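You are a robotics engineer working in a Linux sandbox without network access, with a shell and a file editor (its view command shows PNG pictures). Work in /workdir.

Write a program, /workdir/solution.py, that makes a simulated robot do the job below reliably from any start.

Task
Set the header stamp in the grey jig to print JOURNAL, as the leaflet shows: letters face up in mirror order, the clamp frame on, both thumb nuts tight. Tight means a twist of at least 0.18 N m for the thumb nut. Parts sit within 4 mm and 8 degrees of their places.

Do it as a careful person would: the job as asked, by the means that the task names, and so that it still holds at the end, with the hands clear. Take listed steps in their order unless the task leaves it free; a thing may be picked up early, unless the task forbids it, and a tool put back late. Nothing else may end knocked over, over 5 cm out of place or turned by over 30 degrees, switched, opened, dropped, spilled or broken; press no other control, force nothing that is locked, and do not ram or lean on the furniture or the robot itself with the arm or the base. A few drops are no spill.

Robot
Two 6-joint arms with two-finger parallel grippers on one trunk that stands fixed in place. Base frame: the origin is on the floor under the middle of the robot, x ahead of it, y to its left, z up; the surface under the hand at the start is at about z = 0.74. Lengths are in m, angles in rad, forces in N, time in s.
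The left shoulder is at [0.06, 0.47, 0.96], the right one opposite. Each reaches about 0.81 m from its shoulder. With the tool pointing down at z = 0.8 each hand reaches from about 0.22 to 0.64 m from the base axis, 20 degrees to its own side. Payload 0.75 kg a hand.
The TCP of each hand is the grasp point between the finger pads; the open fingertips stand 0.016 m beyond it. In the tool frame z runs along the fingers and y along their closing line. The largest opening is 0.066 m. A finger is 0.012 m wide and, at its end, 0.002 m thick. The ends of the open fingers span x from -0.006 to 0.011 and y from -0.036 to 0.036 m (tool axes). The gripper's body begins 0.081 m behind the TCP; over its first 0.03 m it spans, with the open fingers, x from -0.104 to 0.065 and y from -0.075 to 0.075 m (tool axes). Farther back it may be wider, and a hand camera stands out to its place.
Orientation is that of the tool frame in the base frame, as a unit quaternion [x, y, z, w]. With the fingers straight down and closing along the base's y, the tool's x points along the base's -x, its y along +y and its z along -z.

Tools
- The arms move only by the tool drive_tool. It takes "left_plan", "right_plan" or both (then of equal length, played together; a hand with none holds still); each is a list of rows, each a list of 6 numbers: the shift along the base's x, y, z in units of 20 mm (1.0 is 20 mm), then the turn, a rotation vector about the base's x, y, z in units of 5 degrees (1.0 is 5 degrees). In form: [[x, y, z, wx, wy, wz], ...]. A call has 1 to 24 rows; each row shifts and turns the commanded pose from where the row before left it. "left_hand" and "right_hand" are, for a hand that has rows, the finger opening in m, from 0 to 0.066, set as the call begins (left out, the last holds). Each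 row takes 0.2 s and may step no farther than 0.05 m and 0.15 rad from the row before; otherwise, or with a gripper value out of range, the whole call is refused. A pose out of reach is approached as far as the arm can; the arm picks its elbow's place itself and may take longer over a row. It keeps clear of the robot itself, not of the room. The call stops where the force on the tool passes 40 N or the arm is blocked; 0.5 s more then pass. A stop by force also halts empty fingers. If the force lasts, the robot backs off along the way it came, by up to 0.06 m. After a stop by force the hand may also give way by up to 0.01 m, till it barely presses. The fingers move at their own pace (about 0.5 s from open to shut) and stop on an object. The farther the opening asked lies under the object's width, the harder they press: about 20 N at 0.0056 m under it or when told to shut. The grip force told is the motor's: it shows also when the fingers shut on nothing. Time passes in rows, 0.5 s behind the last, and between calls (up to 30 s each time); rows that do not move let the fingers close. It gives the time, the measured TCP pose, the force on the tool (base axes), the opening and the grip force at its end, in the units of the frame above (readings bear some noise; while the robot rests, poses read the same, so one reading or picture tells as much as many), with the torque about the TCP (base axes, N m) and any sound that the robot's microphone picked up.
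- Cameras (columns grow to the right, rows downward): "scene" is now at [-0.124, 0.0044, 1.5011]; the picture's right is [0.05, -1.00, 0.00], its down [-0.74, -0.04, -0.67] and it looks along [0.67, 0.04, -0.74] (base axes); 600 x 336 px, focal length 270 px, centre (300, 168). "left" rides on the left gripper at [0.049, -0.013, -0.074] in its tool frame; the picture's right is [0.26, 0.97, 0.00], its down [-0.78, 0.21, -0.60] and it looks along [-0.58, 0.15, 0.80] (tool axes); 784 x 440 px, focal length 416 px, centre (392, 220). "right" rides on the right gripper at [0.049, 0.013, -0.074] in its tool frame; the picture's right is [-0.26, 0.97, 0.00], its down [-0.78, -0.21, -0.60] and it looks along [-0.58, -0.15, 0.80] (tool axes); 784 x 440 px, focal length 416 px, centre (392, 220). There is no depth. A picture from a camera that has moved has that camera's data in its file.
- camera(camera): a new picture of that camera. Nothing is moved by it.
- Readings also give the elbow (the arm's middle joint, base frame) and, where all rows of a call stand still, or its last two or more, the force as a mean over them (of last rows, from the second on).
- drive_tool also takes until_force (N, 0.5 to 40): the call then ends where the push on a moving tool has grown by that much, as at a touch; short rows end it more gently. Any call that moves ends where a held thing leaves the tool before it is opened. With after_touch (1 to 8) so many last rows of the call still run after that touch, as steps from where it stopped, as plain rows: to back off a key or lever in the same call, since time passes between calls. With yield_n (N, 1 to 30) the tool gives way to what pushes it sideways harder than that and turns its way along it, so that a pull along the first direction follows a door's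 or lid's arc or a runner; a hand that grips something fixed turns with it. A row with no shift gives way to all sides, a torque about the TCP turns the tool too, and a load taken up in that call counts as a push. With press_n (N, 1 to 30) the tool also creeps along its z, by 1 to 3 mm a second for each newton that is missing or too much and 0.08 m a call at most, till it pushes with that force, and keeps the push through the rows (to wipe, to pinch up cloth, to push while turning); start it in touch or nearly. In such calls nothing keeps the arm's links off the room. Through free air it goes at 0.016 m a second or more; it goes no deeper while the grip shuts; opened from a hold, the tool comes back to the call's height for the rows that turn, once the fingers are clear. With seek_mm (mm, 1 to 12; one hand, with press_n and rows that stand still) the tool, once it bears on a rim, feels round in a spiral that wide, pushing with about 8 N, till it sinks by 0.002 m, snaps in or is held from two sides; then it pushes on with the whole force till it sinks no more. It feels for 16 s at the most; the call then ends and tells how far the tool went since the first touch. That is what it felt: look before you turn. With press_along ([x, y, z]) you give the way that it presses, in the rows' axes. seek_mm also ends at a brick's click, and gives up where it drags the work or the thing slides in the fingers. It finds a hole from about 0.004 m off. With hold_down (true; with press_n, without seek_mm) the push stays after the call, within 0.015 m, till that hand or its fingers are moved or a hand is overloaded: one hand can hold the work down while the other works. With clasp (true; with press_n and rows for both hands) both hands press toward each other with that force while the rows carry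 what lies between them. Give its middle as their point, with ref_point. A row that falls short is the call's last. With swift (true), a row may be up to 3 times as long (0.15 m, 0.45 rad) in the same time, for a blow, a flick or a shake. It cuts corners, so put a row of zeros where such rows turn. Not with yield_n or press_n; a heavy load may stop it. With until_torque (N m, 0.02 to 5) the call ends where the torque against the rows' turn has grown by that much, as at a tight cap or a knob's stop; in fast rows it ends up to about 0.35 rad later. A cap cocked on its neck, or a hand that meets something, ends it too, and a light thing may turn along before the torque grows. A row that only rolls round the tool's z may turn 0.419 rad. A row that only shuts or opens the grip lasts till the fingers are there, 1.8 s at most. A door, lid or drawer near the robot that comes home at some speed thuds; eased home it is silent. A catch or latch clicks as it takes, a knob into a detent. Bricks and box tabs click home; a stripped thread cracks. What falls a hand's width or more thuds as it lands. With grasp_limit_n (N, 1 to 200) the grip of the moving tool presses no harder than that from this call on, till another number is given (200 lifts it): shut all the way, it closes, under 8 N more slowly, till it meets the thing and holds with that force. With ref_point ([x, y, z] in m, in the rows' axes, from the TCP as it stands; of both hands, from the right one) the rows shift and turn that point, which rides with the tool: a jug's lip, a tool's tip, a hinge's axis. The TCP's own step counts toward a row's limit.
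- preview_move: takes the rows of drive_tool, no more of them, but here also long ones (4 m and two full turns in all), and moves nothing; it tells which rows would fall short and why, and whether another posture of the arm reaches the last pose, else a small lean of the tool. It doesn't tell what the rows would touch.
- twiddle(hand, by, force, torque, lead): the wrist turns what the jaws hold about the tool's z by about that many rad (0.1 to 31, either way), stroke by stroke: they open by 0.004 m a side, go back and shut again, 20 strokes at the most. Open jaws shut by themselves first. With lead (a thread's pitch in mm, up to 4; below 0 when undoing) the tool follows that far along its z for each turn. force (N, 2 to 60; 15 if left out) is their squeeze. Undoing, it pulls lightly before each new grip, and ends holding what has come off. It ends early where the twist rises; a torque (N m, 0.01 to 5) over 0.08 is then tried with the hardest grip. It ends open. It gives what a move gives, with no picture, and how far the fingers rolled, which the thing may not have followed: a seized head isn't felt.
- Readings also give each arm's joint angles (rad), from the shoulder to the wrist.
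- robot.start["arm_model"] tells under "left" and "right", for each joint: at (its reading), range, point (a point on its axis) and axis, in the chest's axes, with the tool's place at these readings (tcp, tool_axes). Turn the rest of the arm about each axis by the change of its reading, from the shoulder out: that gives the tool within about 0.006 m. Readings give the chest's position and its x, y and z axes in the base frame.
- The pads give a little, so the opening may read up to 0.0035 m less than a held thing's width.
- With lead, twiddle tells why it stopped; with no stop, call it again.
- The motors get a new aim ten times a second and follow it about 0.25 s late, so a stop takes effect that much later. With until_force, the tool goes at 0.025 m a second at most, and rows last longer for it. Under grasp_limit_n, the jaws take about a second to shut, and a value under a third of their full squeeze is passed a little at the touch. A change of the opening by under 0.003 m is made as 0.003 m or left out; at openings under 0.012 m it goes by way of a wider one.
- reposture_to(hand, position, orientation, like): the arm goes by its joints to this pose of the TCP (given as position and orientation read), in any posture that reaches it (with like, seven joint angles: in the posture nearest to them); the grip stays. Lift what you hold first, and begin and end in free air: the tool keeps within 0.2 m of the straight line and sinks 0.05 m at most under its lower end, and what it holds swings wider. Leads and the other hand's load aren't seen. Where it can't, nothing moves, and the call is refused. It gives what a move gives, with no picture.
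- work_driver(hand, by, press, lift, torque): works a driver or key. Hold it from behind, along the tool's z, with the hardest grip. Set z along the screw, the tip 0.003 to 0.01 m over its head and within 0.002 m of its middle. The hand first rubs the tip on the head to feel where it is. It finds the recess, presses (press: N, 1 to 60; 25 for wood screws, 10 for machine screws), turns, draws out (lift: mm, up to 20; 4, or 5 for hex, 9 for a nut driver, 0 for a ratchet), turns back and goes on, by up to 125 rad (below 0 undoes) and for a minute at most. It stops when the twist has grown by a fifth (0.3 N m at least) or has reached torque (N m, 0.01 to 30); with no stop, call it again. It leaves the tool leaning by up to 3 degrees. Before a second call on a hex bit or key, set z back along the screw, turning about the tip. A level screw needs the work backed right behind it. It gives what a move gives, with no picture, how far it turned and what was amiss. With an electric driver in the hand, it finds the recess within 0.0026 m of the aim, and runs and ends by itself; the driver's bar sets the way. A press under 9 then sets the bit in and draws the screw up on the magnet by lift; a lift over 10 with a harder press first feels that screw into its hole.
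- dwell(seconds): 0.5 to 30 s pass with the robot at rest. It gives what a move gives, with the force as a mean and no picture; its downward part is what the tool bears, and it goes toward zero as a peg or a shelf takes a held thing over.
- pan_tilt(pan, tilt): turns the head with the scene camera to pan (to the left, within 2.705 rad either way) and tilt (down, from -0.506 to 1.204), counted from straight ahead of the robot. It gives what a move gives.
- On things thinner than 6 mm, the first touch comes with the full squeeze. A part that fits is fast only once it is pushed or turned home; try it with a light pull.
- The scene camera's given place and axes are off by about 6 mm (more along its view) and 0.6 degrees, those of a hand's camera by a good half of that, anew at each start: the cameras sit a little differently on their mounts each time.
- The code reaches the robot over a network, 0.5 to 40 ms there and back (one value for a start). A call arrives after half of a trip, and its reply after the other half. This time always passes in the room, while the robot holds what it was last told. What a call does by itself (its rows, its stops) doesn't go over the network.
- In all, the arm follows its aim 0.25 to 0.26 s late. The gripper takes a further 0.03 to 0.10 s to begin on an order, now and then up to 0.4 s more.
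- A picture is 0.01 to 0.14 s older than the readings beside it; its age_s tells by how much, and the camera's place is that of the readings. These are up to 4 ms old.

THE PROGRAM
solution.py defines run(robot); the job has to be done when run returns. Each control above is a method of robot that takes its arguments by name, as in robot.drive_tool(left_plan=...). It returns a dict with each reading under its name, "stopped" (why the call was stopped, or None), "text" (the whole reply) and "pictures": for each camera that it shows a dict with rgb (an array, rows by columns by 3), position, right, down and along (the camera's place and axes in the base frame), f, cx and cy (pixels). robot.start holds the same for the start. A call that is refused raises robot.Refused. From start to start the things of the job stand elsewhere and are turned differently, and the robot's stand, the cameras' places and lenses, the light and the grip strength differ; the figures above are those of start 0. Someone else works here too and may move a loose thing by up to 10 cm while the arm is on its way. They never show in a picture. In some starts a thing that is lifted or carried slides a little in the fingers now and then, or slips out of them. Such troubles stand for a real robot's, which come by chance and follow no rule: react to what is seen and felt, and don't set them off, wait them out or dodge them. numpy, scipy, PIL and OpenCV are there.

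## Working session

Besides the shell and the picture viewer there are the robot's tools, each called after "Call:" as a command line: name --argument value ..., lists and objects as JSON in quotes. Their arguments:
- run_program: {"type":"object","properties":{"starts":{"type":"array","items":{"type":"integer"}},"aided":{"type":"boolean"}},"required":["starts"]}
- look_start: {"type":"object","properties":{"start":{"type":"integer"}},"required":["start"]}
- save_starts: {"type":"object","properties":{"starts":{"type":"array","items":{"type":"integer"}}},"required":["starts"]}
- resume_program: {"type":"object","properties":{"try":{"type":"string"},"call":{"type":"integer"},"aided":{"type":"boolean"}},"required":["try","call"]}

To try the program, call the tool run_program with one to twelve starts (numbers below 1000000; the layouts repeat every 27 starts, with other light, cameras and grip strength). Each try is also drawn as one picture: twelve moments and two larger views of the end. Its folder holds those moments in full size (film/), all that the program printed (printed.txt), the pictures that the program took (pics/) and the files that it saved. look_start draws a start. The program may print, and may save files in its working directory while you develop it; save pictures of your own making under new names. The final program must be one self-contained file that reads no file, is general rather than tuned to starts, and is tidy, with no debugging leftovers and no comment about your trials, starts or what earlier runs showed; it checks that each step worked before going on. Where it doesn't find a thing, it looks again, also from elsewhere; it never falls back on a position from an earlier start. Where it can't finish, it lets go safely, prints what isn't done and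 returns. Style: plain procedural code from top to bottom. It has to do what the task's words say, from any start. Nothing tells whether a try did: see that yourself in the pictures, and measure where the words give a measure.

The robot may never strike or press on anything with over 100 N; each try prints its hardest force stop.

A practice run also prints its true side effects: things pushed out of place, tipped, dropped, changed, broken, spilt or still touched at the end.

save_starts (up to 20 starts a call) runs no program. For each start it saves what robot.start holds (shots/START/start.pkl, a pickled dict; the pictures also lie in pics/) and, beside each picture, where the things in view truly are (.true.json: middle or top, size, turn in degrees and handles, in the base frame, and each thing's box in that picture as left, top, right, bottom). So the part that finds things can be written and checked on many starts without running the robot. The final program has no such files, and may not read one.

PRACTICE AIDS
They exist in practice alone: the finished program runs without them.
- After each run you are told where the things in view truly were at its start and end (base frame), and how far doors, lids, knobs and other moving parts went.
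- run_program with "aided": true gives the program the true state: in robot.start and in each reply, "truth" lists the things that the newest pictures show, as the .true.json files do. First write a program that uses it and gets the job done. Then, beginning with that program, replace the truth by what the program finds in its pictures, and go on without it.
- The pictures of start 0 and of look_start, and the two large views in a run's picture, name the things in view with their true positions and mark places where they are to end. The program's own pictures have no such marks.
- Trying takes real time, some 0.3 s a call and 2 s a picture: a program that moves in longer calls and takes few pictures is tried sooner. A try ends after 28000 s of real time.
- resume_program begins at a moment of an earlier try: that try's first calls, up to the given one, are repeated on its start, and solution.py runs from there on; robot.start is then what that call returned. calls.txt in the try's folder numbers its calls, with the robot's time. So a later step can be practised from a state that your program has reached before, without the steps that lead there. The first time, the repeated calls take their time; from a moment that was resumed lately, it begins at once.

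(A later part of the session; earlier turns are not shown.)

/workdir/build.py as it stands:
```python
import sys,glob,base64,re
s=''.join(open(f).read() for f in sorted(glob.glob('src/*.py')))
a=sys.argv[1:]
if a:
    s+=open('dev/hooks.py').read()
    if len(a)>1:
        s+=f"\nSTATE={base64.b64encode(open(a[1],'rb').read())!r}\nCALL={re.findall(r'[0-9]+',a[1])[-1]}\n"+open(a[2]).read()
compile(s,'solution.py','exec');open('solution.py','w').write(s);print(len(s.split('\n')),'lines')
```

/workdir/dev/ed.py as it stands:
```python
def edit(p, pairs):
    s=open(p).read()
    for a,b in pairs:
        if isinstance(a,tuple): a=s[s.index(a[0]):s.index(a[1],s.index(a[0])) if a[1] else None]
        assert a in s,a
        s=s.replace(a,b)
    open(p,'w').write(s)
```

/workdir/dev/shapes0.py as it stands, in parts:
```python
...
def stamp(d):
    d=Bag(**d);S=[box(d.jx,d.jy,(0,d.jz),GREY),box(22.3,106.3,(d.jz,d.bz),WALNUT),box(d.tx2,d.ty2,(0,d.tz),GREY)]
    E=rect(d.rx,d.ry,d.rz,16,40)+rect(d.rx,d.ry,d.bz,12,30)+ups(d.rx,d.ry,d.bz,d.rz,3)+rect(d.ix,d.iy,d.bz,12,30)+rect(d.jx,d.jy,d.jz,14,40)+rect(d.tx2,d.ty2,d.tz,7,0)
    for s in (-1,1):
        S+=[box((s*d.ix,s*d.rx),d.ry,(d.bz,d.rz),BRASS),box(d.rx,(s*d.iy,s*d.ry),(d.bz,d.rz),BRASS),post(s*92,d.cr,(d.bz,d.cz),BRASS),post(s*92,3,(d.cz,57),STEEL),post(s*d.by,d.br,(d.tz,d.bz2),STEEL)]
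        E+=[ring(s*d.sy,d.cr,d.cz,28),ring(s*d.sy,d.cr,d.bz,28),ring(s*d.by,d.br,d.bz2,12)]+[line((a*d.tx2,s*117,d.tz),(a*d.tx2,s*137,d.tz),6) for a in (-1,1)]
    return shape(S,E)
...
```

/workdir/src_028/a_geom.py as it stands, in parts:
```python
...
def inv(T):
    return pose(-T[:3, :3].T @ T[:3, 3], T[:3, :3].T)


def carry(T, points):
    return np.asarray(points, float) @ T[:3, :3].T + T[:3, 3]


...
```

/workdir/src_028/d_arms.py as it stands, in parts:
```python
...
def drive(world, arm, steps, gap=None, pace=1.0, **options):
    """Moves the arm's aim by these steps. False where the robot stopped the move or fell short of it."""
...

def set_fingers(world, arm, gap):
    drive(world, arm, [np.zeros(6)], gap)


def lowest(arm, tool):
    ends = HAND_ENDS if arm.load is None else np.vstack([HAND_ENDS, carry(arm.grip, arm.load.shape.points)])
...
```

```bash
cd /workdir && cat src/f_find.py
```

```text
# ---------------------------------------------------------------- looking and finding

GROUND = np.stack(np.meshgrid(*[CORNER[k] + COARSE * (np.arange(CELLS[k] // COARSE) + 0.5) for k in (0, 1)], [TABLE],
                              indexing="ij"), -1)[:, :, 0]
LYING = [(X, angle, 15) for angle in (0, 48, 70, 90, 110, 180)] + [(Y, angle, 15) for angle in (48, 75, 100)]
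SLIDES = np.arange(-9, 9.1, 1.5)
ON_FRAME = np.array([(x, y, 4) for x in (-15, 0, 15) for y in range(-100, 101, 10) if x or abs(y) > 60], float)
BESIDE_FRAME = np.array([(x, y, 4) for x in (-28, 0, 28) for y in range(-114, 115, 19) if x or not 50 < abs(y) < 110], float)
REST = Bag(solids=[box(28, 125, (-14, -10), BEECH)] + [box(28, (s * 66, s * 78), (-10, 0), BEECH) for s in SIDES], prints=())


def camera_pose(picture):
    axes = np.array([picture["right"], picture["down"], picture["along"]], float).T
    return pose(1000 * np.array(picture["position"]), Rotation.from_matrix(axes).as_matrix())


def grid_poses(xs, ys, z, yaws):
    spots = np.array([(x, y, z) for x in xs for y in ys], float)
    poses = np.repeat([pose(R=turn(Z, yaw)) for yaw in yaws], len(spots), 0)
    poses[:, :3, 3] = np.tile(spots, (len(yaws), 1))
    return poses


def scan(view, shape, poses, count, away=()):
    """The few poses, well apart, at which a shape's colours match a distant view best."""
    middle = pose(poses[:, :3, 3].mean(0))
    points, colours = (a[:220] for a in painted(view, shape, middle, (), WOOD))
    worth = np.concatenate([likeness(view, view.colours[0], points, colours, poses[k:k + 2000]) for k in range(0, len(poses), 2000)])
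    found = []
    for T in away:
        worth[(np.abs(carry(inv(T), poses[:, :3, 3])[:, :2]) < (48, 200)).all(1)] = -1
    for _ in range(count):
        found.append(poses[worth.argmax()])
        worth[norm(poses[:, :3, 3] - found[-1][:3, 3]) < 45] = -1
    return found


def overview(world):
    for arm in world.arms:
        park(world, arm)
    world.robot.pan_tilt(pan=0.0, tilt=0.9)
    picture = world.robot.camera(camera="scene")["pictures"]["scene"]
    return new_view(picture, camera_pose(picture))


def sight_stamp(world, arm, view):
    """Where the view shows enough of the stamp, learns from it where the arm truly stands."""
    others = standing(world)[1:] + ([] if arm.load is None else [(arm.load.shape, tool_of(arm) @ arm.grip)])
    if len(seen_edges(view, STAMP, world.stamp.pose, others)[0]) < 110:
        return False
    J = stamp_steps(world, arm, arm.q)
    doubt = J @ world.doubt @ J.T + spread(0.6, 0.25)
    fit = locate(view, STAMP, world.stamp.pose, doubt, others, search=np.trace(doubt[:3, :3]) > 6)
    fit = fit_edges(view, STAMP, fit.pose, fit.pose, doubt + spread(1, 0.5), others, (2, 1.5, 1.5))
    if fit.score < 0.55:
        return False
    known = np.linalg.inv(np.linalg.inv(2 * fit.known + 1e-4 * np.eye(6)) + spread(0.2, 0.08))
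    world.sights.append(Bag(arm=arm, q=arm.q, pose=inv(view.cam) @ fit.pose, known=known, misfit=0))
    calibrate(world)
    return True


def look(world, arm):
    view = new_view(world.robot.camera(camera=arm.name)["pictures"][arm.name], true_camera(arm, arm.q))
    view.free = finger_mask(view, tool_of(arm), arm.gap)
    view.sighted = sight_stamp(world, arm, view)
    view.cam = true_camera(arm, arm.q)
    view.free = finger_mask(view, tool_of(arm), arm.gap)
    return view


def make_way(world, arm):
    for other in world.arms:
        if other is not arm:
            park(world, other)


def look_at(world, arm, point, distance, yaw, lean=0):
    """Looks at a point between the open fingers, with the hand turned about as wished and within easy reach."""
    wish = turn(Z, -SHOULDER_SIDE[arm.name] * yaw) @ turn(Y, lean) @ DOWN
    steps = np.radians([(a, b, c) for a in range(-40, 41, 8) for b in range(-40, 41, 8) for c in range(-90, 91, 15)])
    tools = np.tile(np.eye(4), (len(steps), 1, 1))
    tools[:, :3, :3] = Rotation.from_rotvec(steps * [1, 1, 0]).as_matrix() @ Rotation.from_rotvec(steps * Z).as_matrix() @ wish
    eye = arm.mount[:3, 3]
    tools[:, :3, 3] = point - tools[:, :3, :3] @ (eye + distance * (12 * Z - eye) / norm(12 * Z - eye))
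    low = (tools[:, 2, :3] @ HAND_ENDS.T).min(1) + tools[:, 2, 3]
    tools[:, 2, 3] += np.maximum(0, CLEAR - low)
    costs = (strain(arm, tools) + (steps ** 2) @ [6, 6, 1.5] + np.maximum(0, CLEAR - low) / 15
             + np.maximum(0, np.abs(tools[:, 0, 3] - 420) - 160) / 5)
    if not np.isfinite(costs.min()):
        return None
    make_way(world, arm)
    travel(world, arm, tools[costs.argmin()], WIDE)
    return look(world, arm)


def nearer_arm(world, point):
    return min(world.arms, key=lambda arm: norm(point - arm.shoulder))


def find_stamp(world):
    """Finds the stamp in the head's view, and lets each hand learn its errors by looking at it from several sides."""
    scene = overview(world)
    for guess in scan(scene, STAMP, grid_poses(range(360, 620, 5), range(-280, 280, 7), TABLE, (-8, 0, 8)), 3):
        world.stamp, world.sights = Bag(first=guess, pose=guess), []
        for arm in world.arms:
            arm.errors = np.zeros(15)
        calibrate(world)
        if all(learn_arm(world, arm) for arm in world.arms):
            return True
    return False


def learn_arm(world, arm):
    side, seen = SHOULDER_SIDE[arm.name], 0
    for n, (y, distance, yaw, lean) in enumerate(((0, 310, 45, 0), (20, 280, 0, 0), (20, 220, 90, 0), (70, 170, -90, 20), (30, 170, 90, -10),
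                                                  (60, 180, 0, -10), (0, 250, 70, 10), (40, 220, -40, 10), (40, 200, 120, 0))):
        if seen >= 6 or n - seen > 3:
            break
        view = look_at(world, arm, carry(world.stamp.pose, (0, side * y, FLOOR)), distance, yaw, lean)
        seen += view is not None and view.sighted
    return seen >= 4


def evidence(fit):
    return (fit.score - 0.55) * fit.count


def refind(world, view, part, doubt, search=False):
    """Measures a part anew near its known pose. False where the view doesn't show it there."""
    guesses = [part.pose] + [part.pose @ pose(13 * Z, DOWN)] * (part.shape is NUT)
    if part.shape is FRAME and not search:
        guesses = [part.pose @ pose(slide * Y) for slide in SLIDES]
    for wide in ([True] if search else [False, True]):
        fit = max((locate(view, part.shape, T, doubt * (4 if wide and not search else 1), standing(world, part),
                          None if part.name in WORD else WOOD, wide) for T in guesses), key=evidence)
        if fit.count >= 30 and (fit.score > 0.65 if part.fallen else fit.score > 0.5 and fit.alike > 0.5):
            part.pose = fit.pose
            part.fallen = part.fallen or lean_of(fit.pose) > 60
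            return True
    return False


def blobs(view, mask, z, areas):
    """The middles, at height z, of the patches of a mask whose areas (mm²) lie within bounds."""
    count, _, stats, middles = cv2.connectedComponentsWithStats((mask & view.free).astype(np.uint8))
    places = on_level(view, middles[1:], z)
    depth = carry(inv(view.cam), places)[:, 2]
    area = stats[1:, cv2.CC_STAT_AREA] * (depth / view.f) ** 2
    return places[(area > areas[0]) & (area < areas[1]) & (depth < 480) & (places[:, 0] < 770) & (np.abs(places[:, 1]) < 560)]


def face_colours(letter):
    """Points on a letter's face and round it, with their colours."""
    points = np.array([(x, y, 33) for x in np.arange(-11, 11.1, 1.1) for y in np.arange(-11, 11.1, 1.1)])
    ink = cv2.blur(LETTERS[letter].prints[0][1].astype(np.float32), (5, 5))
    red = sample(ink, (points[:, None, :2] + 10) * INK)
    plate = (np.abs(points[:, :2]) < (9.75, WIDTH[letter] / 2 - 0.2)).all(1)[:, None]
    return points, np.where(plate, red * RED + (1 - red) * WHITE[0], (120, 125, 120))


def read_letter(view, place):
    """The likeliest letters, with their poses, for a red patch."""
    guesses, near = [], np.arange(-3, 3.1, 1.5)
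    poses = grid_poses(place[0] + near, place[1] + near, place[2] - 33, range(-180, 180, 12))
    for letter in WORD:
        worth = likeness(view, view.colours[0], *face_colours(letter), poses) + 0.02 * poses[:, 0, 0]
        for _ in range(2 if letter == "O" else 1):
            best = worth.argmax()
            guesses.append((worth[best], letter, poses[best]))
            worth[np.abs(poses[:, :2, 0] @ poses[best, :2, 0]) > 0.6] = -1
    return sorted(guesses, key=lambda guess: -guess[0])[:2]


def explained(view, place, parts, z):
    """Whether the patch at a place belongs to one of these parts, whose middles lie z over their undersides."""
    return any(norm(on_level(view, project(view, carry(p.pose, z * Z)), place[2]) - place) < 9 for p in parts if p.pose is not None)


def notice_letters(world, view, red):
    loose = np.diag(np.r_[2.5, 2.5, 2.5, 0.01, 0.01, 0.1] ** 2)
    for place in blobs(view, red, TABLE + 35, (30, 240)):
        if explained(view, place, [world.parts[letter] for letter in WORD if not world.parts[letter].fallen], 33):
            continue
        fits = [(locate(view, LETTERS[letter], T, loose, standing(world, world.parts[letter]), None, False), letter)
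                for worth, letter, T in read_letter(view, place) if worth > 0.5]
        fits = [(fit, letter) for fit, letter in fits if fit.count >= 50 and fit.alike > 0.6 and fit.score + fit.alike > 1.36]
        if fits:
            fit, letter = max(fits, key=lambda entry: entry[0].score + 2 * entry[0].alike)
            part = world.parts[letter]
            if not part.done:
                before = part.pose if part.pose is not None else part.last
                backwards = letter in "NO" and before is not None and fit.pose[:2, 0] @ before[:2, 0] < 0
                part.pose, part.shape, part.fallen = fit.pose @ pose(R=turn(Z, 180 * backwards)), LETTERS[letter], False


def notice_nuts(world, view, yellow):
    nuts, loose = [part for part in world.parts.values() if part.shape is NUT], np.diag(np.r_[3, 3, 1, 0.01, 0.01, 0.01] ** 2)
    for place in blobs(view, yellow, TABLE + 10, (200, 900)):
        missing = [nut for nut in nuts if nut.pose is None]
        if not missing or explained(view, place, nuts, 10) or (np.abs(carry(inv(world.stamp.pose), place)[:2]) < (40, 125)).all():
            continue
        fits = [locate(view, NUT, T, loose, standing(world)) for T in (pose(place - 10 * Z), pose(place + 3 * Z, DOWN))]
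        fit = max(fits, key=evidence)
        if fit.count >= 70 and fit.score > (0.5 if missing[0].last is None else 0.6) and fit.alike > 0.6:
            missing[0].pose, missing[0].fallen = fit.pose, lean_of(fit.pose) > 10


def edge_maps(view):
    """For eight directions, how clearly the picture shows an edge across that direction near each pixel."""
    gx, gy = (cv2.Sobel(view.tone, -1, *order, scale=0.125) for order in ((1, 0), (0, 1)))
    slopes = [norm(gx * np.cos(a) + gy * np.sin(a)) for a in np.arange(8) * np.pi / 8]
    clear = [np.maximum(0, slopes[k] - 2 * slopes[k - 4]) * view.free for k in range(8)]
    return np.array([cv2.dilate((c / (c + 1.5 * view.grain)).astype(np.float32), np.ones((5, 5), np.uint8)) for c in clear])


def slid_onto_edges(view, edges, shape, T, stride):
    """A pose slid across the picture to where the shape's edges are met best, and how well they are met."""
    whole = Bag(**{**vars(view), "free": np.ones_like(view.free)})
    pixels, normals, _ = edge_steps(view, T, *(a[::2] for a in seen_edges(whole, shape, T)))
    if len(pixels) < 20:
        return 0.0, T
    shifts = np.round(np.mgrid[-0.5:0.5:17j, -0.5:0.5:17j].reshape(2, -1).T * stride)
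    u, v = np.clip(np.round(pixels + shifts[:, None]).astype(int), 0, np.array(view.free.shape[::-1]) - 1).T
    worth = edges[np.round(np.arctan2(normals[:, 1], normals[:, 0]) * 8 / np.pi).astype(int)[:, None] % 8, v, u].mean(0)
    return worth.max(), moved(T, view.cam[:3, :2] @ shifts[worth.argmax()] * carry(inv(view.cam), T[:3, 3])[2] / view.f)


def fallen_guesses(world, view, shape, mark, ways, colour, heights):
    """Poses, best first, that put a shape's marked point near an unexplained patch of its colour and its edges on edges."""
    turns = [turn(Z, yaw) @ turn(axis, angle) for axis, angle, step in ways for yaw in range(0, 360 if angle % 180 else 180, step)]
    eye, edges, pixels = view.cam[:3, 3], edge_maps(view), np.argwhere(colour & view.free)[:, ::-1]
    for other, T in standing(world)[1:]:
        pixels = pixels[~np.isfinite(cast(grown(other), T, eye, rays(view, pixels))[0])]
    stride, patches = 18 * view.f / (eye[2] - TABLE), []
    while len(pixels) >= 10:
        near = norm(pixels - pixels[norm(pixels - view.centre).argmin()]) < 1.2 * stride
        pixel, pixels, guesses = pixels[near].mean(0), pixels[~near], []
        for level in (2, 18, 34, 48) if near.sum() >= 10 else ():
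            below = on_level(view, pixel, TABLE + level + 12)
            if norm(below - eye) < 370 and below[0] < 670 and level < heights[tuple(cells(below))] + 6:
                for R in turns:
                    place = on_level(view, pixel, TABLE + level + ((mark - shape.points) @ R[2]).max())
                    guesses.append(slid_onto_edges(view, edges, shape, pose(place - R @ mark, R), stride))
        patches += sorted(guesses, key=lambda guess: -guess[0])[:10]
    return [T for _, T in sorted(patches, key=lambda guess: -guess[0])[:60]]


def share_in_colour(view, shape, T, others):
    """How much of a shape's picture has about the hue that it should have; none where a letter's wood would be too dark."""
    points, colours = painted(view, shape, T, others, None)
    if len(points) < 40:
        return 0.0
    seen = sample(view.colours[0], project(view, carry(T, points))) - view.wood
    right = norm((seen - channels(colours) + channels(WOOD))[:, 1:]) < 0.3
    return float(right.mean()) if shape is NUT or np.mean(right & (seen[:, 0] > -0.09)) > 0.2 else 0.0


def inside(points, things):
    return any(((low < local) & (local < high)).all(1).any()
               for shape, T in things for local in [carry(inv(T), points)] for low, high, _, _ in shape.solids)


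def notice_fallen(world, view, part, colour):
    """Looks for a part that may lie in any way and on anything."""
    if part.shape is NUT:
        shape, mark, ways = NUT, 7 * Z, [(X, 0, 360), (X, 180, 360), (X, 90, 20), (X, 28, 60), (X, 152, 60)]
    else:
        shape, mark, ways = BLANKS[part.name], 32 * Z, LYING
    others, heights, fits = standing(world), height_maps(world, part)[3], []
    for T in fallen_guesses(world, view, shape, mark, ways, colour, heights):
        along = np.r_[T[:3, 3] - view.cam[:3, 3], 0, 0, 0]
        doubt = spread(3, 9) + 36 * np.outer(along, along) / (along @ along)
        fit = fit_edges(view, shape, T, T, doubt, others, (5, 5, 4, 3, 3, 2.5, 2, 1.5, 1.5))
        points = carry(fit.pose, shape.points)
        middle, foot = points.mean(0), points[:, 2].min() - TABLE
        if (fit.count < 60 or fit.score < 0.68 + 0.05 * sum(norm(place - middle) < 20 for place in world.mirages)
                or not -6 < foot < heights[tuple(cells(middle))] + 10 or inside((points + middle) / 2, others[shape is NUT:])):
            continue
        edge_on = shape is NUT and abs(fit.pose[:3, 2] @ along[:3]) < 0.12 * norm(along)
        if not edge_on and share_in_colour(view, shape, fit.pose, others) > (0.4 if shape is NUT else 0.7 if lean_of(fit.pose) > 45 else 0.48):
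            fits.append(fit)
    if fits:
        part.pose, part.shape, part.unread = max(fits, key=evidence).pose, shape, part.name in ("N", "O")
        part.fallen = shape is not NUT or lean_of(part.pose) > 9
        if not part.fallen:
            part.pose = pose(part.pose[:3, 3])


def letter_signs(view, redder, yellower, thorough):
    """Red, or a thin white line with some red beside it, which is all that a lying letter may show of its face.

    One that stands on its face shows only wooden corners."""
    white = cv2.morphologyEx(cv2.GaussianBlur(np.log(view.rgb[..., 2] + 14), (0, 0), 0.7), cv2.MORPH_TOPHAT, np.ones((7, 7), np.uint8))
    signs = (redder > 0.25) | (white > 0.14) & (cv2.dilate(redder, np.ones((11, 11), np.uint8)) > 0.08)
    if thorough:
        edges = edge_maps(view)
        signs |= (np.minimum(edges[:4], edges[4:]).max(0) > 0.25) & (np.abs(redder) < 0.2) & (np.abs(yellower) < 0.2)
    return signs


def table_colour(world, view):
    pixels = np.argwhere(view.free & (view.colours[0][..., 2] > 0.15))[::23, ::-1]
    pixels = pixels[~np.isfinite(cast(STAMP, world.stamp.pose, view.cam[:3, 3], rays(view, pixels))[0])]
    return np.median(view.colours[0][pixels[:, 1], pixels[:, 0]], 0) if len(pixels) > 800 else channels(WOOD)


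def notice(world, view, thorough=False):
    """Takes note of letters and nuts that the view shows at new places."""
    view.wood = table_colour(world, view)
    _, redder, yellower = np.moveaxis(view.colours[0] - view.wood, -1, 0)
    notice_letters(world, view, redder > 0.38)
    notice_nuts(world, view, yellower > 0.28)
    for part in world.parts.values():
        if part.pose is None and part.last is not None and part.shape is not FRAME:
            notice_fallen(world, view, part, yellower > 0.28 if part.shape is NUT else letter_signs(view, redder, yellower, thorough))


def chart(world, view, reach):
    """Marks the bare table that a view shows within reach of its camera. Gives where it shows the table at all."""
    pixels = project(view, GROUND)
    shown = in_view(view, pixels) & (norm(GROUND - view.cam[:3, 3]) < reach)
    rgb = sample(cv2.blur(view.rgb, (3, 3)), pixels)
    world.bare |= shown & (rgb[..., 0] > 1.22 * rgb[..., 2] + 4)
    return shown


def survey(world):
    """The head's view, set right by the stamp, and how much the table's places stand out in it."""
    scene = overview(world)
    fit = locate(scene, STAMP, world.stamp.pose, spread(8, 0.05), standing(world)[1:])
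    scene.cam = moved(scene.cam, between(fit.pose, world.stamp.pose)[:3])
    chart(world, scene, 1200)
    plain = channels(cv2.medianBlur(scene.rgb.astype(np.uint8), 13))
    contrast = np.clip(norm(cv2.GaussianBlur(channels(scene.rgb) - plain, (0, 0), 0.8)) * 12 - 1, 0, 1)
    return scene, sample(cv2.dilate(contrast, np.ones((3, 3), np.uint8)), project(scene, GROUND + 10 * Z))


def search(world, parts, views, thorough=False):
    """Looks closely at what stands out on the table, first near where the parts last were, till they are found."""
    scene, weight = survey(world)
    for shape, T in standing(world) + world.rests:
        weight[(np.abs(carry(inv(T), GROUND)[..., :2]) < np.abs(shape.solids[0][1][:2]).clip(15) + 15).all(-1)] *= 0.1
    weight = (weight + 0.01) * ((np.abs(GROUND[..., 0] - 470) < 240) & (np.abs(GROUND[..., 1] - world.stamp.pose[1, 3]) < 400))
    for part in parts:
        if part.pose is None and part.last is not None:
            weight *= 0.2 + np.exp(-(norm(GROUND - part.last[:3, 3]) / 120) ** 2)
    side = 0
    for n in range(views):
        if all(part.pose is not None for part in parts):
            break
        blurred = cv2.GaussianBlur(weight, (0, 0), 30 / COARSE) * np.where(side * GROUND[..., 1] > 0, 4, 1)
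        point = GROUND.reshape(-1, 3)[blurred.argmax()]
        arm = nearer_arm(world, point)
        view, side = look_at(world, arm, point, 260, next(world.yaws), 12), SHOULDER_SIDE[arm.name]
        weight[norm(GROUND - point) < 45] *= 0.4
        if view is not None:
            notice(world, view, thorough or n >= 8)
            weight[cv2.erode(chart(world, view, 400).astype(np.uint8), np.ones((11, 11), np.uint8)) > 0] *= 0.05
    return all(part.pose is not None for part in parts)


def find_frame(world):
    """Finds a frame that lies level, where the head's view suggests it."""
    frame, level = world.parts["frame"], np.diag(np.r_[12, 12, 7, 0.02, 0.02, 0.08] ** 2)
    poses = grid_poses(range(260, 700, 7), world.stamp.pose[1, 3] + np.arange(-260, 261, 10), TABLE + 8, range(-90, 90, 7))
    for guess in scan(survey(world)[0], FRAME, poses, 3, [world.stamp.pose]):
        for yaw in (20, 60):
            view = look_at(world, nearer_arm(world, guess[:3, 3]), guess[:3, 3], 270, yaw, 5)
            frame.pose, frame.fallen = guess, False
            if view is not None and refind(world, view, frame, level, True):
                if not world.rests and frame.pose[2, 3] > TABLE + 8:
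                    world.rests.append((REST, frame.pose))
                return True
            frame.pose = None
    return False


def frame_signs(world, view):
    """1 where a view has the frame's colour, -1 where it has another, 0 where the grey jig or a finger hides the answer."""
    lighter, redder, yellower = np.moveaxis(view.colours[0] - table_colour(world, view), -1, 0)
    dark, jig = (np.hypot(redder + 0.18, yellower + 0.36) < 0.18) & (lighter < 0.02), np.zeros(view.free.shape, np.uint8)
    colour = cast(STAMP, world.stamp.pose, view.cam[:3, 3], rays(view, np.argwhere(view.free)[:, ::-1]))[1]
    jig[view.free] = colour[:, 2] > colour[:, 0]
    unknown = dark & (cv2.dilate(jig, np.ones((5, 5), np.uint8)) > 0) | ~view.free
    return np.pad(np.where(unknown, 0, 2.0 * dark - 1)[1:-1, 1:-1], 1).astype(np.float32)


def frame_by_signs(world, views):
    """The pose at which the frame best covers its colour in all these views, searched from coarse to fine."""
    rng, y = np.random.default_rng(len(world.sights)), world.stamp.pose[1, 3]
    low, high = np.array([[270, y - 300, TABLE, -1.6, -0.6, -3], [680, y + 300, TABLE + 70, 1.6, 0.6, 3]])
    tries = rng.uniform(low, high, (30000, 6)) * [1, 1, 1, 0.4, 0.6, 1]
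    for size in np.geomspace(10, 0.7, 14):
        turns = Rotation.from_euler("yxz", tries[:, 3:]).as_matrix()
        on, beside = (points @ turns.transpose(0, 2, 1) + tries[:, None, :3] for points in (ON_FRAME, BESIDE_FRAME))
        foot = on[..., 2].min(1) - TABLE
        worth = -np.abs(foot - 4) / 400 - np.maximum(0, -foot) / 20
        for view in views:
            signs = cv2.GaussianBlur(view.signs, (0, 0), 0.3 + 0.6 * size * view.f / (view.cam[2, 3] - TABLE))
            worth += sample(signs, project(view, on)).mean(1) - 0.5 * np.maximum(0, sample(signs, project(view, beside))).mean(1)
        found, best = pose(tries[worth.argmax(), :3], turns[worth.argmax()]), tries[np.argsort(-worth)[:int(20 + 30 * size)]]
        tries = np.clip(rng.choice(best, 5000) + size * rng.standard_normal((5000, 6)) * [1, 1, 1, 0.04, 0.012, 0.012], low, high)
    return found


def find_fallen_frame(world):
    """Finds a frame that may lie in any way and on anything. Its edges have to fit in two views."""
    frame, views, others = world.parts["frame"], [survey(world)[0]], standing(world)
    views[0].signs = frame_signs(world, views[0])
    guess = frame_by_signs(world, views)
    for yaw in (20, 80, -20, 110, 50):
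        view = look_at(world, nearer_arm(world, guess[:3, 3]), guess[:3, 3], 290, yaw, 5)
        if view is None:
            continue
        view.signs, views = frame_signs(world, view), views + [view]
        guess = frame_by_signs(world, views)
        starts = [guess @ pose((0, slide, 4), turn(Y, angle)) @ pose(-4 * Z) for angle in range(-90, 90, 10) for slide in (-4, 0, 4)]
        fit = max((fit_edges(view, FRAME, T, T, spread(4, 5), others, (6, 5, 5, 4, 3, 2.5, 2, 1.5, 1.5)) for T in starts), key=evidence)
        checks = [fit_edges(earlier, FRAME, fit.pose, fit.pose, spread(1.5, 0.7), others) for earlier in views[1:-1]]
        if evidence(fit) > 20 and any(evidence(check) > 12 for check in checks):
            frame.pose, frame.fallen = fit.pose if fit.pose[2, 2] > 0 else fit.pose @ pose(8 * Z, DOWN), False
            return True
    return False


def read_label(world, part):
    """N and O look the same either way round. The label on the block's side tells which way they stand."""
    arm, seen = nearer_arm(world, part.pose[:3, 3]), (yaw_of(part.pose) + 90) % 180 - 90
    view = look_at(world, arm, carry(part.pose, 20 * Z), 150, -SHOULDER_SIDE[arm.name] * seen, -12)
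    if view is not None and refind(world, view, part, RESTING):
        side = np.sign(carry(inv(part.pose), view.cam[:3, 3])[0])
        points = [(10 * side, y, z) for y in np.arange(-4.5, 4.6, 0.5) for z in np.arange(13, 25, 0.5)]
        light = sample(view.rgb, project(view, carry(part.pose, points)))[:, 0]
        labelled = np.percentile(light, 8) < 0.55 * np.percentile(light, 80)
        part.pose, part.unread = part.pose @ pose(R=turn(Z, 180 * (labelled == (side > 0)))), False
```

```bash
cd /workdir && cat src/g_job.py
```

```text
# ---------------------------------------------------------------- the job

RESTING = np.diag(np.r_[2, 2, 1.5, 0.015, 0.015, 0.05] ** 2)
PATIENCE = 2600  # s
TIGHT, WRIST_FRICTION, STROKE, NUT_GAP = 0.18, 0.04, 2.85, 38.0
IN_HAND = np.diag(np.r_[2, 0.6, 2, 0.03, 0.1, 0.03] ** 2)
LONG_IN_HAND = np.diag(np.r_[2, 0.4, 1.5, 0.003, 0.05, 0.003] ** 2)
FRAME_AIMS = [(0, -0.8, 0), (0, -0.8, 0), (-1, -0.8, 0), (1, -0.8, 0), (0, -1.8, 0), (0, 0.5, 0)]


def lose(part):
    part.last, part.pose, part.done = part.pose if part.pose is not None else part.last, None, False


def mistrust(world, part, place):
    """Gives up a part's pose. What seemed to be a fallen part there has to show more clearly to be believed again."""
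    if part.fallen:
        world.mirages.append(carry(place, part.shape.points).mean(0))
    lose(part)


def pick(world, part):
    """Looks at a part from above its grip, takes it and checks the hold. Gives the arm that holds it, or None."""
    for _ in range(3):
        plan, before = plan_pick(world, part), part.pose
        if not np.isfinite(plan.cost):
            return mistrust(world, part, before)
        arm, tool = plan.arm, part.pose @ inv(plan.grip)
        make_way(world, arm)
        travel(world, arm, moved(tool, max(40, CLEAR - 6 - lowest(arm, tool)) * tool[:3, 2] / tool[2, 2]), WIDE)
        view = look(world, arm)
        if not refind(world, view, part, RESTING * (5 if part.fallen else 1)):
            lose(part)
        notice(world, view, part.fallen)
        if part.pose is None:
            return mistrust(world, part, before)
        if seated(world, part) or part.unread and not part.fallen:
            return None
        if part.shape is NUT:
            part.pose = part.pose @ pose(R=turn(Z, -yaw_of(inv(before) @ part.pose)))
        change = between(before, part.pose)
        if norm(change[:3]) + 60 * norm(change[3:]) < 9:
            break
    else:
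        return None
    if not line_up(world, arm, plan.grip, moved(part.pose, 4 * Z), 1.4, gap=plan.width + OPENING):
        return None
    sink(world, arm, plan.grip, part.pose)
    set_fingers(world, arm, 0)
    if abs(arm.gap - plan.width + 1.5) > 3.5:
        set_fingers(world, arm, plan.width + OPENING)
        return mistrust(world, part, part.pose) if part.fallen else None
    arm.load, arm.grip, arm.width = part, inv(tool_of(arm)) @ part.pose, plan.width
    lose(part)
    return arm


def squared(grip):
    """A box's pose in the fingers with its sides flat on the pads."""
    axis = grip[:3, np.abs(grip[1, :3]).argmax()]
    return moved(pose(PAD * Z), np.r_[0, 0, 0, np.cross(axis, Y) * np.sign(axis[1])]) @ pose(-PAD * Z) @ grip


def measure_grip(world, arm, view):
    """Measures how the part sits in the fingers, also where it has slid. False where the view doesn't show it there.

    The frame's long edges fit wherever it has slid along them, so its place is always searched for."""
    tool, shape, long = tool_of(arm), arm.load.shape, arm.load.shape is FRAME
    guess, axes, pads = tool @ (squared(arm.grip) if long else arm.grip), np.kron(np.eye(2), tool[:3, :3]), tool @ pose(PAD * Z)
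    doubt = axes @ (LONG_IN_HAND if long else IN_HAND) @ axes.T
    fit = fit_edges(view, shape, guess, guess, doubt)
    if long or fit.score < 0.58:
        starts = [pads @ pose((x, 0, z), turn(Y, tilt)) @ inv(pads) @ guess
                  for x in SLIDES for z in (-3, 0, 3) for tilt in ((-4, 0, 4) if long else (0,))]
        starts.append(match_colours(view, shape, guess, 4 * doubt, (), None))
        slid = max((fit_edges(view, shape, T, guess, 4 * doubt) for T in starts), key=lambda fit: fit.score)
        fit = slid if slid.score > max(0.55, fit.score + (0.02 if long else 0.06)) else fit
    if fit.count < 30 or fit.score < 0.45:
        return False
    arm.grip = inv(tool) @ fit.pose
    return True


def in_pocket(world, part):
    if part.pose is None or part.fallen:
        return False
    x, y, z = (inv(world.stamp.pose) @ part.pose)[:3, 3]
    return abs(x) < 2.5 and abs(y) < POCKET_END and abs(z - FLOOR) < 3 and lean_of(part.pose) < 6


def letter_place(world, letter, packed=False):
    """A letter's y in the pocket: against its neighbour as that stands, or with the whole row packed to the right end."""
    k = WORD.index(letter)
    end = -POCKET_END + sum(WIDTH[other] for other in WORD[:k])
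    if k and not packed and world.parts[WORD[k - 1]].pose is not None:
        end = max(end, (inv(world.stamp.pose) @ world.parts[WORD[k - 1]].pose)[1, 3] + WIDTH[WORD[k - 1]] / 2)
    return end + WIDTH[letter] / 2


def goal_of(world, part):
    if part.name in WORD:
        return world.stamp.pose @ pose((0, letter_place(world, part.name), FLOOR))
    if part.shape is FRAME:
        return world.stamp.pose @ pose(RIM * Z)
    return world.stamp.pose @ pose((0, part.side * STUD_Y, THREAD_TOP))


def insert_letter(world, arm, goal):
    """Lowers the held letter into the pocket beside its neighbour, and pushes the row together with it."""
    letter = arm.load.name
    aside = min(3.5, (POCKET_END - letter_place(world, letter) - WIDTH[letter] / 2) / 2 + 0.3)
    if not (line_up(world, arm, arm.grip, goal @ pose((0, max(aside, 3), 37)), 1.6)
            and line_up(world, arm, arm.grip, goal @ pose((0, aside, 11)), 0.9)
            and work_down(world, arm, goal @ pose((0, aside, -0.5)), 3.5)):
        return False
    if letter != WORD[-1]:
        tool, along = goal @ pose((0, aside, -0.5)) @ inv(arm.grip), world.stamp.pose[:2, 1]
        before = (inv(world.stamp.pose) @ tool_of(arm) @ arm.grip)[1, 3]
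        push = min(12, before - letter_place(world, letter, True) + 3)
        swing(world, arm, tool, [(*(-share * push * along), 0) for share in (0.35, 0.7, 1)])
        after = (inv(world.stamp.pose) @ tool_of(arm) @ arm.grip)[1, 3]
        swing(world, arm, tool, [(*((after - before) * along), 0)])
    return True


def insert_frame(world, arm, goal):
    """Lowers the frame over the letters and works it down the studs. It isn't wiggled on top of the letters: they would tip."""
    entry = moved(goal, next(world.frame_aims))
    if not line_up(world, arm, arm.grip, moved(entry, 29 * Z), 0.8, 70) or sink(world, arm, arm.grip, moved(entry, 12 * Z)) > 5.5:
        return False
    arm.load.waits = True
    return work_down(world, arm, moved(goal, 8 * Z), 4) and work_down(world, arm, moved(goal, -2 * Z), 5.3)


def start_nut(world, arm, goal):
    return line_up(world, arm, arm.grip, moved(goal, 9 * Z), 0.7) and work_down(world, arm, moved(goal, -Z), 3.5)


def put_down(world, arm, spot):
    line_up(world, arm, arm.grip, moved(spot, 5 * Z), 3)
    return sink(world, arm, arm.grip, moved(spot, -2.5 * Z)) < 8


def way_in(part, final):
    """The height from which a part is looked at before it is lowered, and what lowers it."""
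    if not final:
        return 25, put_down
    return (55, insert_letter) if part.name in WORD else (45, insert_frame) if part.shape is FRAME else (26, start_nut)


def place(world, arm):
    """Takes the held part to its goal, or else to a free spot or back where it was, and lets go there.

    The frame may slide far along the fingers. It goes back whenever it isn't seen in its place there."""
    part, long, seen = arm.load, arm.load.shape is FRAME, True
    if long:
        travel(world, arm, aloft(arm, tool_of(arm)))
        seen = holding(arm) and measure_grip(world, arm, look(world, arm))
    for attempt in range(7 if holding(arm) else 0):
        part.goal = goal_of(world, part)
        plan = plan_place(world, arm, attempt < 5)
        if not np.isfinite(plan.cost) or long and not seen:
            plan = Bag(final=False, place=part.last)
        height, put = way_in(part, plan.final)
        hover = moved(plan.place, height * Z) @ inv(arm.grip)
        travel(world, arm, hover)
        if not holding(arm):
            break
        before, stamp = arm.grip, world.stamp.pose
        seen = measure_grip(world, arm, look(world, arm))
        change = between(before, arm.grip)
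        if attempt < 6 and (norm(change[:3]) + 40 * norm(change[3:]) > 6 or not seen and (plan.final if long else attempt < 1)):
            continue
        if put(world, arm, world.stamp.pose @ inv(stamp) @ plan.place) or attempt == 6:
            part.pose, arm.load = tool_of(arm) @ arm.grip, None
            set_fingers(world, arm, arm.width + OPENING)
            travel(world, arm, hover)
            set_fingers(world, arm, WIDE)
            view = look(world, arm)
            if part.fallen or not refind(world, view, part, RESTING):
                lose(part)
                notice(world, view)
            elif plan.final and part.name in WORD[1:]:
                refind(world, view, world.parts[WORD[WORD.index(part.name) - 1]], RESTING)
            return
        if not holding(arm):
            break
    part.last, arm.load = tool_of(arm), None
    travel(world, arm, aloft(arm, tool_of(arm)), WIDE)


def seated(world, part):
    miss = between(goal_of(world, part), part.pose)
    if part.shape is NUT:
        return norm(miss[:2]) < 5 and -10 < miss[2] < 3 and lean_of(part.pose) < 8
    if part.shape is FRAME:
        return norm(miss[:2]) < 3 and -5 < miss[2] < 2.2 and lean_of(part.pose) < 2.5
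    slack = (inv(world.stamp.pose) @ part.pose)[1, 3] - letter_place(world, part.name, True)
    most = 2 if part.name == WORD[-2] and not in_pocket(world, world.parts[WORD[-1]]) else 6
    return in_pocket(world, part) and -2.5 < slack < most and lean_of(part.pose) < 4 and abs(miss[5]) < 0.1 and not part.waits


def find(world, part):
    if part.shape is FRAME:
        return any(find_fallen_frame(world) or find_frame(world) for _ in range(2))
    return any(search(world, [part], 12, thorough) for thorough in (False, True))


def row_stands(world):
    """Looks the row over. A letter that no view shows standing in the pocket is to be set anew, with all after it."""
    doubted, middle = [world.parts[letter] for letter in WORD], carry(world.stamp.pose, 60 * Z)
    for yaw in (0, 50, 100):
        view = look_at(world, nearer_arm(world, middle), middle, 170, yaw) if doubted else None
        if view is not None:
            doubted = [part for part in doubted if not (refind(world, view, part, RESTING) and in_pocket(world, part))]
    for part in doubted:
        lose(part)
        for letter in WORD[WORD.index(part.name):]:
            world.parts[letter].done = False
    return not doubted


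def bring_nearer(world, part):
    """Moves a part toward its seat. A letter needs room beside it, so the next one comes out first if it's already in."""
    if part.name in WORD[:-1] and not part.fallen:
        later = world.parts[WORD[WORD.index(part.name) + 1]]
        if in_pocket(world, later):
            part, later.waits, later.done = later, True, False
    part.goal, part.tries = goal_of(world, part), part.tries + 1
    arm = pick(world, part)
    if arm is not None:
        place(world, arm)


def grip_nut(world, arm, pads, wrist):
    """Lets go of a nut on its stud, rolls the wrist to an angle, and grips the nut anew. pads: where the pads are to be."""
    if holding(arm):
        set_fingers(world, arm, NUT_GAP)
    follow(world, arm, lift_path(arm, max(2, pads[2, 3] + PAD + 14 - tool_of(arm)[2, 3])))
    if abs(wrist - arm.q[5]) > 0.1:
        roll(world, arm, wrist - arm.q[5])
    q = read_joints(arm, pads @ pose(-PAD * Z))
    goal = true_tool(arm, np.r_[q[:5], wrist]) @ pose(PAD * Z)
    line_up(world, arm, pose(PAD * Z), goal, 1.1, gap=NUT_GAP)
    miss = between(goal, tool_of(arm) @ pose(PAD * Z))
    if norm(miss[:2]) > 3 or abs(miss[2]) > 3.5:
        return False
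    set_fingers(world, arm, 0)
    return holding(arm)


def twist_on(world, arm, pads):
    """Twists a nut on in small steps from a fresh grip, as far as the fingers hold. Gives the greatest twist felt."""
    twists = [WRIST_FRICTION]
    if grip_nut(world, arm, pads, arm.q[5] if arm.q[5] < STROKE - 0.4 else -STROKE):
        while len(twists) < 6 and roll(world, arm, 0.065) and holding(arm):
            twists.append(arm.twist)
    return max(twists) - WRIST_FRICTION


def run_down(world, arm, pads):
    """Turns a nut down its stud, stroke by stroke, till it also resists a fresh grip. Gives the twist felt there."""
    misses = 0
    for _ in range(16):
        misses = 0 if grip_nut(world, arm, pads, -STROKE) else misses + 1
        if misses == 3:
            break
        if not misses and not roll(world, arm, 2 * STROKE, until_torque=0.08):
            twist = twist_on(world, arm, pads)
            if twist > 0.6 * TIGHT:
                return twist
    return 0.0


def twist_tight(world, arm, pads):
    """Runs a nut down and twists it on from several grips. Gives the twist that two of them have reached."""
    peaks = [0.0, run_down(world, arm, pads)]
    while max(peaks) and len(peaks) < (6 if sorted(peaks)[-2] >= TIGHT else 11):
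        peaks.append(twist_on(world, arm, pads))
    return sorted(peaks)[-2]


def tighten(world, nut):
    """Runs a nut down its stud, stroke by stroke, and twists it tight."""
    middle, nut.tries = carry(world.stamp.pose, (0, nut.side * STUD_Y, FRAME_TOP + 11)), nut.tries + 2
    arm = nearer_arm(world, middle)
    outward = (middle - arm.shoulder) * [1, 1, 0] / norm((middle - arm.shoulder)[:2])
    leans = np.arange(0, 14, 0.5)
    choices = np.array([pose(middle, turn(np.cross(outward, Z), lean) @ DOWN) for lean in leans])
    pads = choices[(strain(arm, choices @ pose(-PAD * Z)) + (leans / 5) ** 2).argmin()]
    hover = moved(pads @ pose(-PAD * Z), 30 * Z)
    make_way(world, arm)
    travel(world, arm, true_tool(arm, np.r_[read_joints(arm, hover)[:5], np.clip(arm.q[5], -2, 2)]), WIDE)
    arm.width = NUT_WIDTH
    set_fingers(world, arm, NUT_GAP)
    twist = twist_tight(world, arm, pads)
    if holding(arm):
        set_fingers(world, arm, NUT_GAP)
    travel(world, arm, moved(tool_of(arm), 30 * Z))
    set_fingers(world, arm, WIDE)
    nut.pose, nut.fallen = pose(middle - 11 * Z), False
    if not refind(world, look(world, arm), nut, RESTING + np.diag(np.r_[0, 0, 4, 0, 0, 0])):
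        lose(nut)
        return False
    return twist >= TIGHT and nut.pose[2, 3] < TABLE + FRAME_TOP + 2.5


def new_world(robot):
    world = Bag(robot=robot, parts=new_parts(), rests=[], mirages=[], bare=np.zeros(GROUND.shape[:2], bool),
                yaws=cycle((20, 60, -20, 90, 40)), frame_aims=cycle(FRAME_AIMS))
    world.arms = [Bag(name=name, shoulder=np.array([60, 470 * side, 960.0]), errors=np.zeros(15), load=None)
                  for name, side in SHOULDER_SIDE.items()]
    take_readings(world, robot.start)
    for arm in world.arms:
        reset_aim(arm)
        arm.mount = inv(tool_of(arm)) @ camera_pose(robot.start["pictures"][arm.name])
    world.parts["first nut"].side, world.parts["second nut"].side = SIDES
    return world


def assemble(world):
    """Fits the parts in their order, from wherever they lie or come to lie: the letters, the frame, and each nut.

    The frame only goes on a row that was just seen to stand; off its seat on the stamp, it goes to the table first."""
    while world.time < PATIENCE and all(part.tries < 14 for part in world.parts.values()):
        part = next((part for part in world.parts.values() if not part.done), None)
        if part is None or part.pose is None and not find(world, part):
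            return
        if part.unread and not part.fallen:
            read_label(world, part)
            part.unread = False
        part.waits = part.shape is FRAME and part.pose[2, 3] > TABLE + 25
        if seated(world, part):
            part.done = part.shape is not NUT or tighten(world, part)
        elif part.shape is not FRAME or part.waits or row_stands(world):
            bring_nearer(world, part)


def stand_clear(world):
    for arm in world.arms:
        if arm.load is not None:
            travel(world, arm, moved(arm.load.last, 25 * Z) @ inv(arm.grip))
            put_down(world, arm, arm.load.last)
            arm.load = None
        if arm.gap < NUT_GAP:
            set_fingers(world, arm, arm.gap + OPENING)
        park(world, arm)


def run(robot):
    world = new_world(robot)
    try:
        if any(find_stamp(world) for _ in range(2)):
            find_frame(world)
            search(world, [part for part in world.parts.values() if part.shape is not FRAME], 9)
            assemble(world)
    except robot.Refused as refusal:
        print("The robot refused a move:", refusal)
    stand_clear(world)
    left = [part.name for part in world.parts.values() if not part.done]
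    print("Not done: " + ", ".join(left) if left else "JOURNAL is set, the frame is on and both nuts are tight.")
```

```bash
cd /workdir && cp -r src src_029 && cat dev/ed.py && python3 - <<'E'
import sys; sys.path.insert(0,'dev')
from ed import edit
edit('src/d_arms.py',[("""def set_fingers(world, arm, gap):
    drive(world, arm, [np.zeros(6)], gap)
""","""def set_fingers(world, arm, gap):
    \"\"\"A stop by force also halts the fingers, so they are told once more after one.\"\"\"
    if not drive(world, arm, [np.zeros(6)], gap):
        drive(world, arm, [np.zeros(6)], gap)
""")])
edit('src/f_find.py',[("""        worth = -np.abs(foot - 4) / 400 - np.maximum(0, -foot) / 20
""","""        on_stamp = (np.abs(carry(inv(world.stamp.pose), on)[..., :2]) < (25, 110)).all(-1).any(-1)
        worth = -np.abs(foot - 4) / 400 - np.maximum(0, -foot) / 20 - ~on_stamp * np.maximum(0, foot - 18) / 30
""")])
E
cat dev/t9.py; ls runs; ls runs/029*
```

```text
def edit(p, pairs):
    s=open(p).read()
    for a,b in pairs:
        if isinstance(a,tuple): a=s[s.index(a[0]):s.index(a[1],s.index(a[0])) if a[1] else None]
        assert a in s,a
        s=s.replace(a,b)
    open(p,'w').write(s)
exec(open('/workdir/dev/load.py').read())
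w=load_world('runs/028_start29/state_245.pkl'); w.parts['frame'].pose=None
V={v.call:v for v in pickle.load(open('runs/028_start29/views.pkl','rb'))}
FRAME_SPOTS = np.array([(x, y, 4) for x in (-15, 0, 15) for y in range(-100, 101, 10) if x or abs(y) > 60], float)
FRAME_BORDER = np.array([(x, y, 4) for x in (-28, 0, 28) for y in range(-114, 115, 19) if x or not 50 < abs(y) < 110], float)

def frame_signs(world, view):
    """1 where a view has the frame's colour, -1 where it has another, 0 where the grey jig or a finger hides the answer."""
    lighter, redder, yellower = np.moveaxis(view.colours[0] - table_colour(world, view), -1, 0)
    dark = (np.hypot(redder + 0.18, yellower + 0.36) < 0.18) & (lighter < 0.02)
    depth, colour = cast(STAMP, world.stamp.pose, view.cam[:3, 3], rays(view, np.argwhere(view.free)[:, ::-1]))
    jig = np.zeros(dark.shape, np.uint8)
    jig[view.free] = colour[:, 2] > colour[:, 0]
    unknown = dark & (cv2.dilate(jig, np.ones((5, 5), np.uint8)) > 0) | ~view.free
    return np.pad(np.where(unknown, 0, 2.0 * dark - 1)[1:-1, 1:-1], 1).astype(np.float32)

def frame_worth(views, steps, blur):
    R = Rotation.from_euler("yxz", steps[:, 3:]).as_matrix()
    spots, border = (points @ R.transpose(0, 2, 1) + steps[:, None, :3] for points in (FRAME_SPOTS, FRAME_BORDER))
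    foot = spots[..., 2].min(1) - TABLE
    worth = -np.abs(foot - 4) / 400 - np.maximum(0, -foot) / 20
    for view in views:
        signs = cv2.GaussianBlur(view.signs, (0, 0), 0.3 + blur * view.f / (view.cam[2, 3] - TABLE))
        worth += sample(signs, project(view, spots)).mean(1) - 0.5 * np.maximum(0, sample(signs, project(view, border))).mean(1)
    return worth

def frame_by_signs(world, views, seed=0):
    rng, y = np.random.default_rng(seed), world.stamp.pose[1, 3]
    low, high = np.array([[270, y - 300, TABLE, -1.6, -0.6, -3], [680, y + 300, TABLE + 70, 1.6, 0.6, 3]])
    steps = rng.uniform(low, high, (30000, 6)) * [1, 1, 1, 0.4, 0.6, 1]
    for size in np.geomspace(10, 0.7, 14):
        best = steps[np.argsort(-frame_worth(views, steps, 0.6 * size))[:int(20 + 30 * size)]]
        steps = np.clip(best[rng.integers(len(best), size=5000)] + size * rng.standard_normal((5000, 6)) * [1, 1, 1, 0.04, 0.012, 0.012], low, high)
    frame_by_signs.w=frame_worth(views,best[:1],0)[0]
    return pose(best[0, :3], Rotation.from_euler("yxz", best[0, 3:]).as_matrix())

def head(n):
    d=loadpic(f'runs/028_start29/pics/{n}_scene.png'); scene=new_view(d,camof(d))
    fit = locate(scene, STAMP, w.stamp.pose, spread(8, 0.05), standing(w)[1:]); scene.cam = moved(scene.cam, between(fit.pose, w.stamp.pose)[:3]); return scene
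if __name__=='__main__':
  scene=head(321); H={c:mkview(V[c]) for c in (283,288,290,301,303,297)}
  for v in [scene,*H.values()]: v.signs=frame_signs(w,v)
  ims=[]
  for cs in ([],[301],[301,303],[288],[288,290],[283],[297],[283,301]):
    for seed in (0,1):
      views=[scene]+[H[c] for c in cs]; t0=time.time(); T=frame_by_signs(w,views,seed); t1=time.time()-t0
      p=w.parts['frame']; p.pose=T; p.fallen=False
      r=0
      if cs:
        fits=[fit_edges(views[-1],FRAME,G,G,spread(4,5),standing(w,p),(6,5,5,4,3,2.5,2,1.5,1.5)) for a in range(-90,90,10) for s in (-4,0,4) for G in [T@pose((0,s,4),turn(Y,a))@pose(-4*Z)]]
        f=max(fits,key=evidence); p.pose=f.pose; r=f'{f.score:.2f} {f.count} {time.time()-t0:.1f}s'
      print(cs,np.round(carry(T,4*Z)),round(lean_of(T)),round(yaw_of(T)%180),f'{frame_by_signs.w:.2f} {t1:.1f}s',r,np.round(carry(p.pose,4*Z)),round(lean_of(p.pose)),round(yaw_of(p.pose)%180),flush=True); T=p.pose; p.pose=None
    ims.append(draw(views[-1],[(FRAME,T)]))
  sheet(ims,2,'v/a.png')
002_start1
004_start0
005_start25
006_start15
006_start17
007_start15
008_start6
009_start6
010_start1
010_start6
011_start1
012_start1
013_start1
014_start1
015_start22
015_start9
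016_start9
017_start9
018_start9
019_start9
020_start9
021_start9
022_start0
023_start0
024_start14
025_start28
025_start47
026_start28
027_start28
028_start29
029_start29
calls.txt
d293_refind.jpg
d298_grip.jpg
d300_grip.jpg
d306_refind.jpg
d309_refind.jpg
d311_refind.jpg
d313_refind.jpg
d320_notice.jpg
d322_refind.jpg
d328_grip.jpg
d334_notice.jpg
d337_refind.jpg
d342_grip.jpg
d348_notice.jpg
d350_refind.jpg
d356_grip.jpg
d362_refind.jpg
d365_refind.jpg
d370_grip.jpg
d379_refind.jpg
d382_refind.jpg
d384_refind.jpg
d390_grip.jpg
d392_grip.jpg
d404_refind.jpg
d406_refind.jpg
d420_refind.jpg
d424_refind.jpg
d432_refind.jpg
d435_refind.jpg
d441_grip.jpg
d443_grip.jpg
d449_refind.jpg
d452_refind.jpg
d454_refind.jpg
d459_grip.jpg
d461_grip.jpg
d470_refind.jpg
d472_refind.jpg
d486_refind.jpg
d489_refind.jpg
d496_refind.jpg
d499_refind.jpg
d508_refind.jpg
d511_refind.jpg
d521_grip.jpg
d523_grip.jpg
d529_refind.jpg
d532_refind.jpg
d534_refind.jpg
d540_grip.jpg
d542_grip.jpg
d551_refind.jpg
film
film.png
log.txt
pics
printed.txt
solution.py
state_290.pkl
state_320.pkl
state_334.pkl
state_348.pkl
state_362.pkl
state_382.pkl
state_420.pkl
state_432.pkl
state_452.pkl
state_486.pkl
state_496.pkl
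state_508.pkl
state_532.pkl
views.pkl
```

```bash
cd /workdir && python3 build.py dev
```

```text
1853 lines
```

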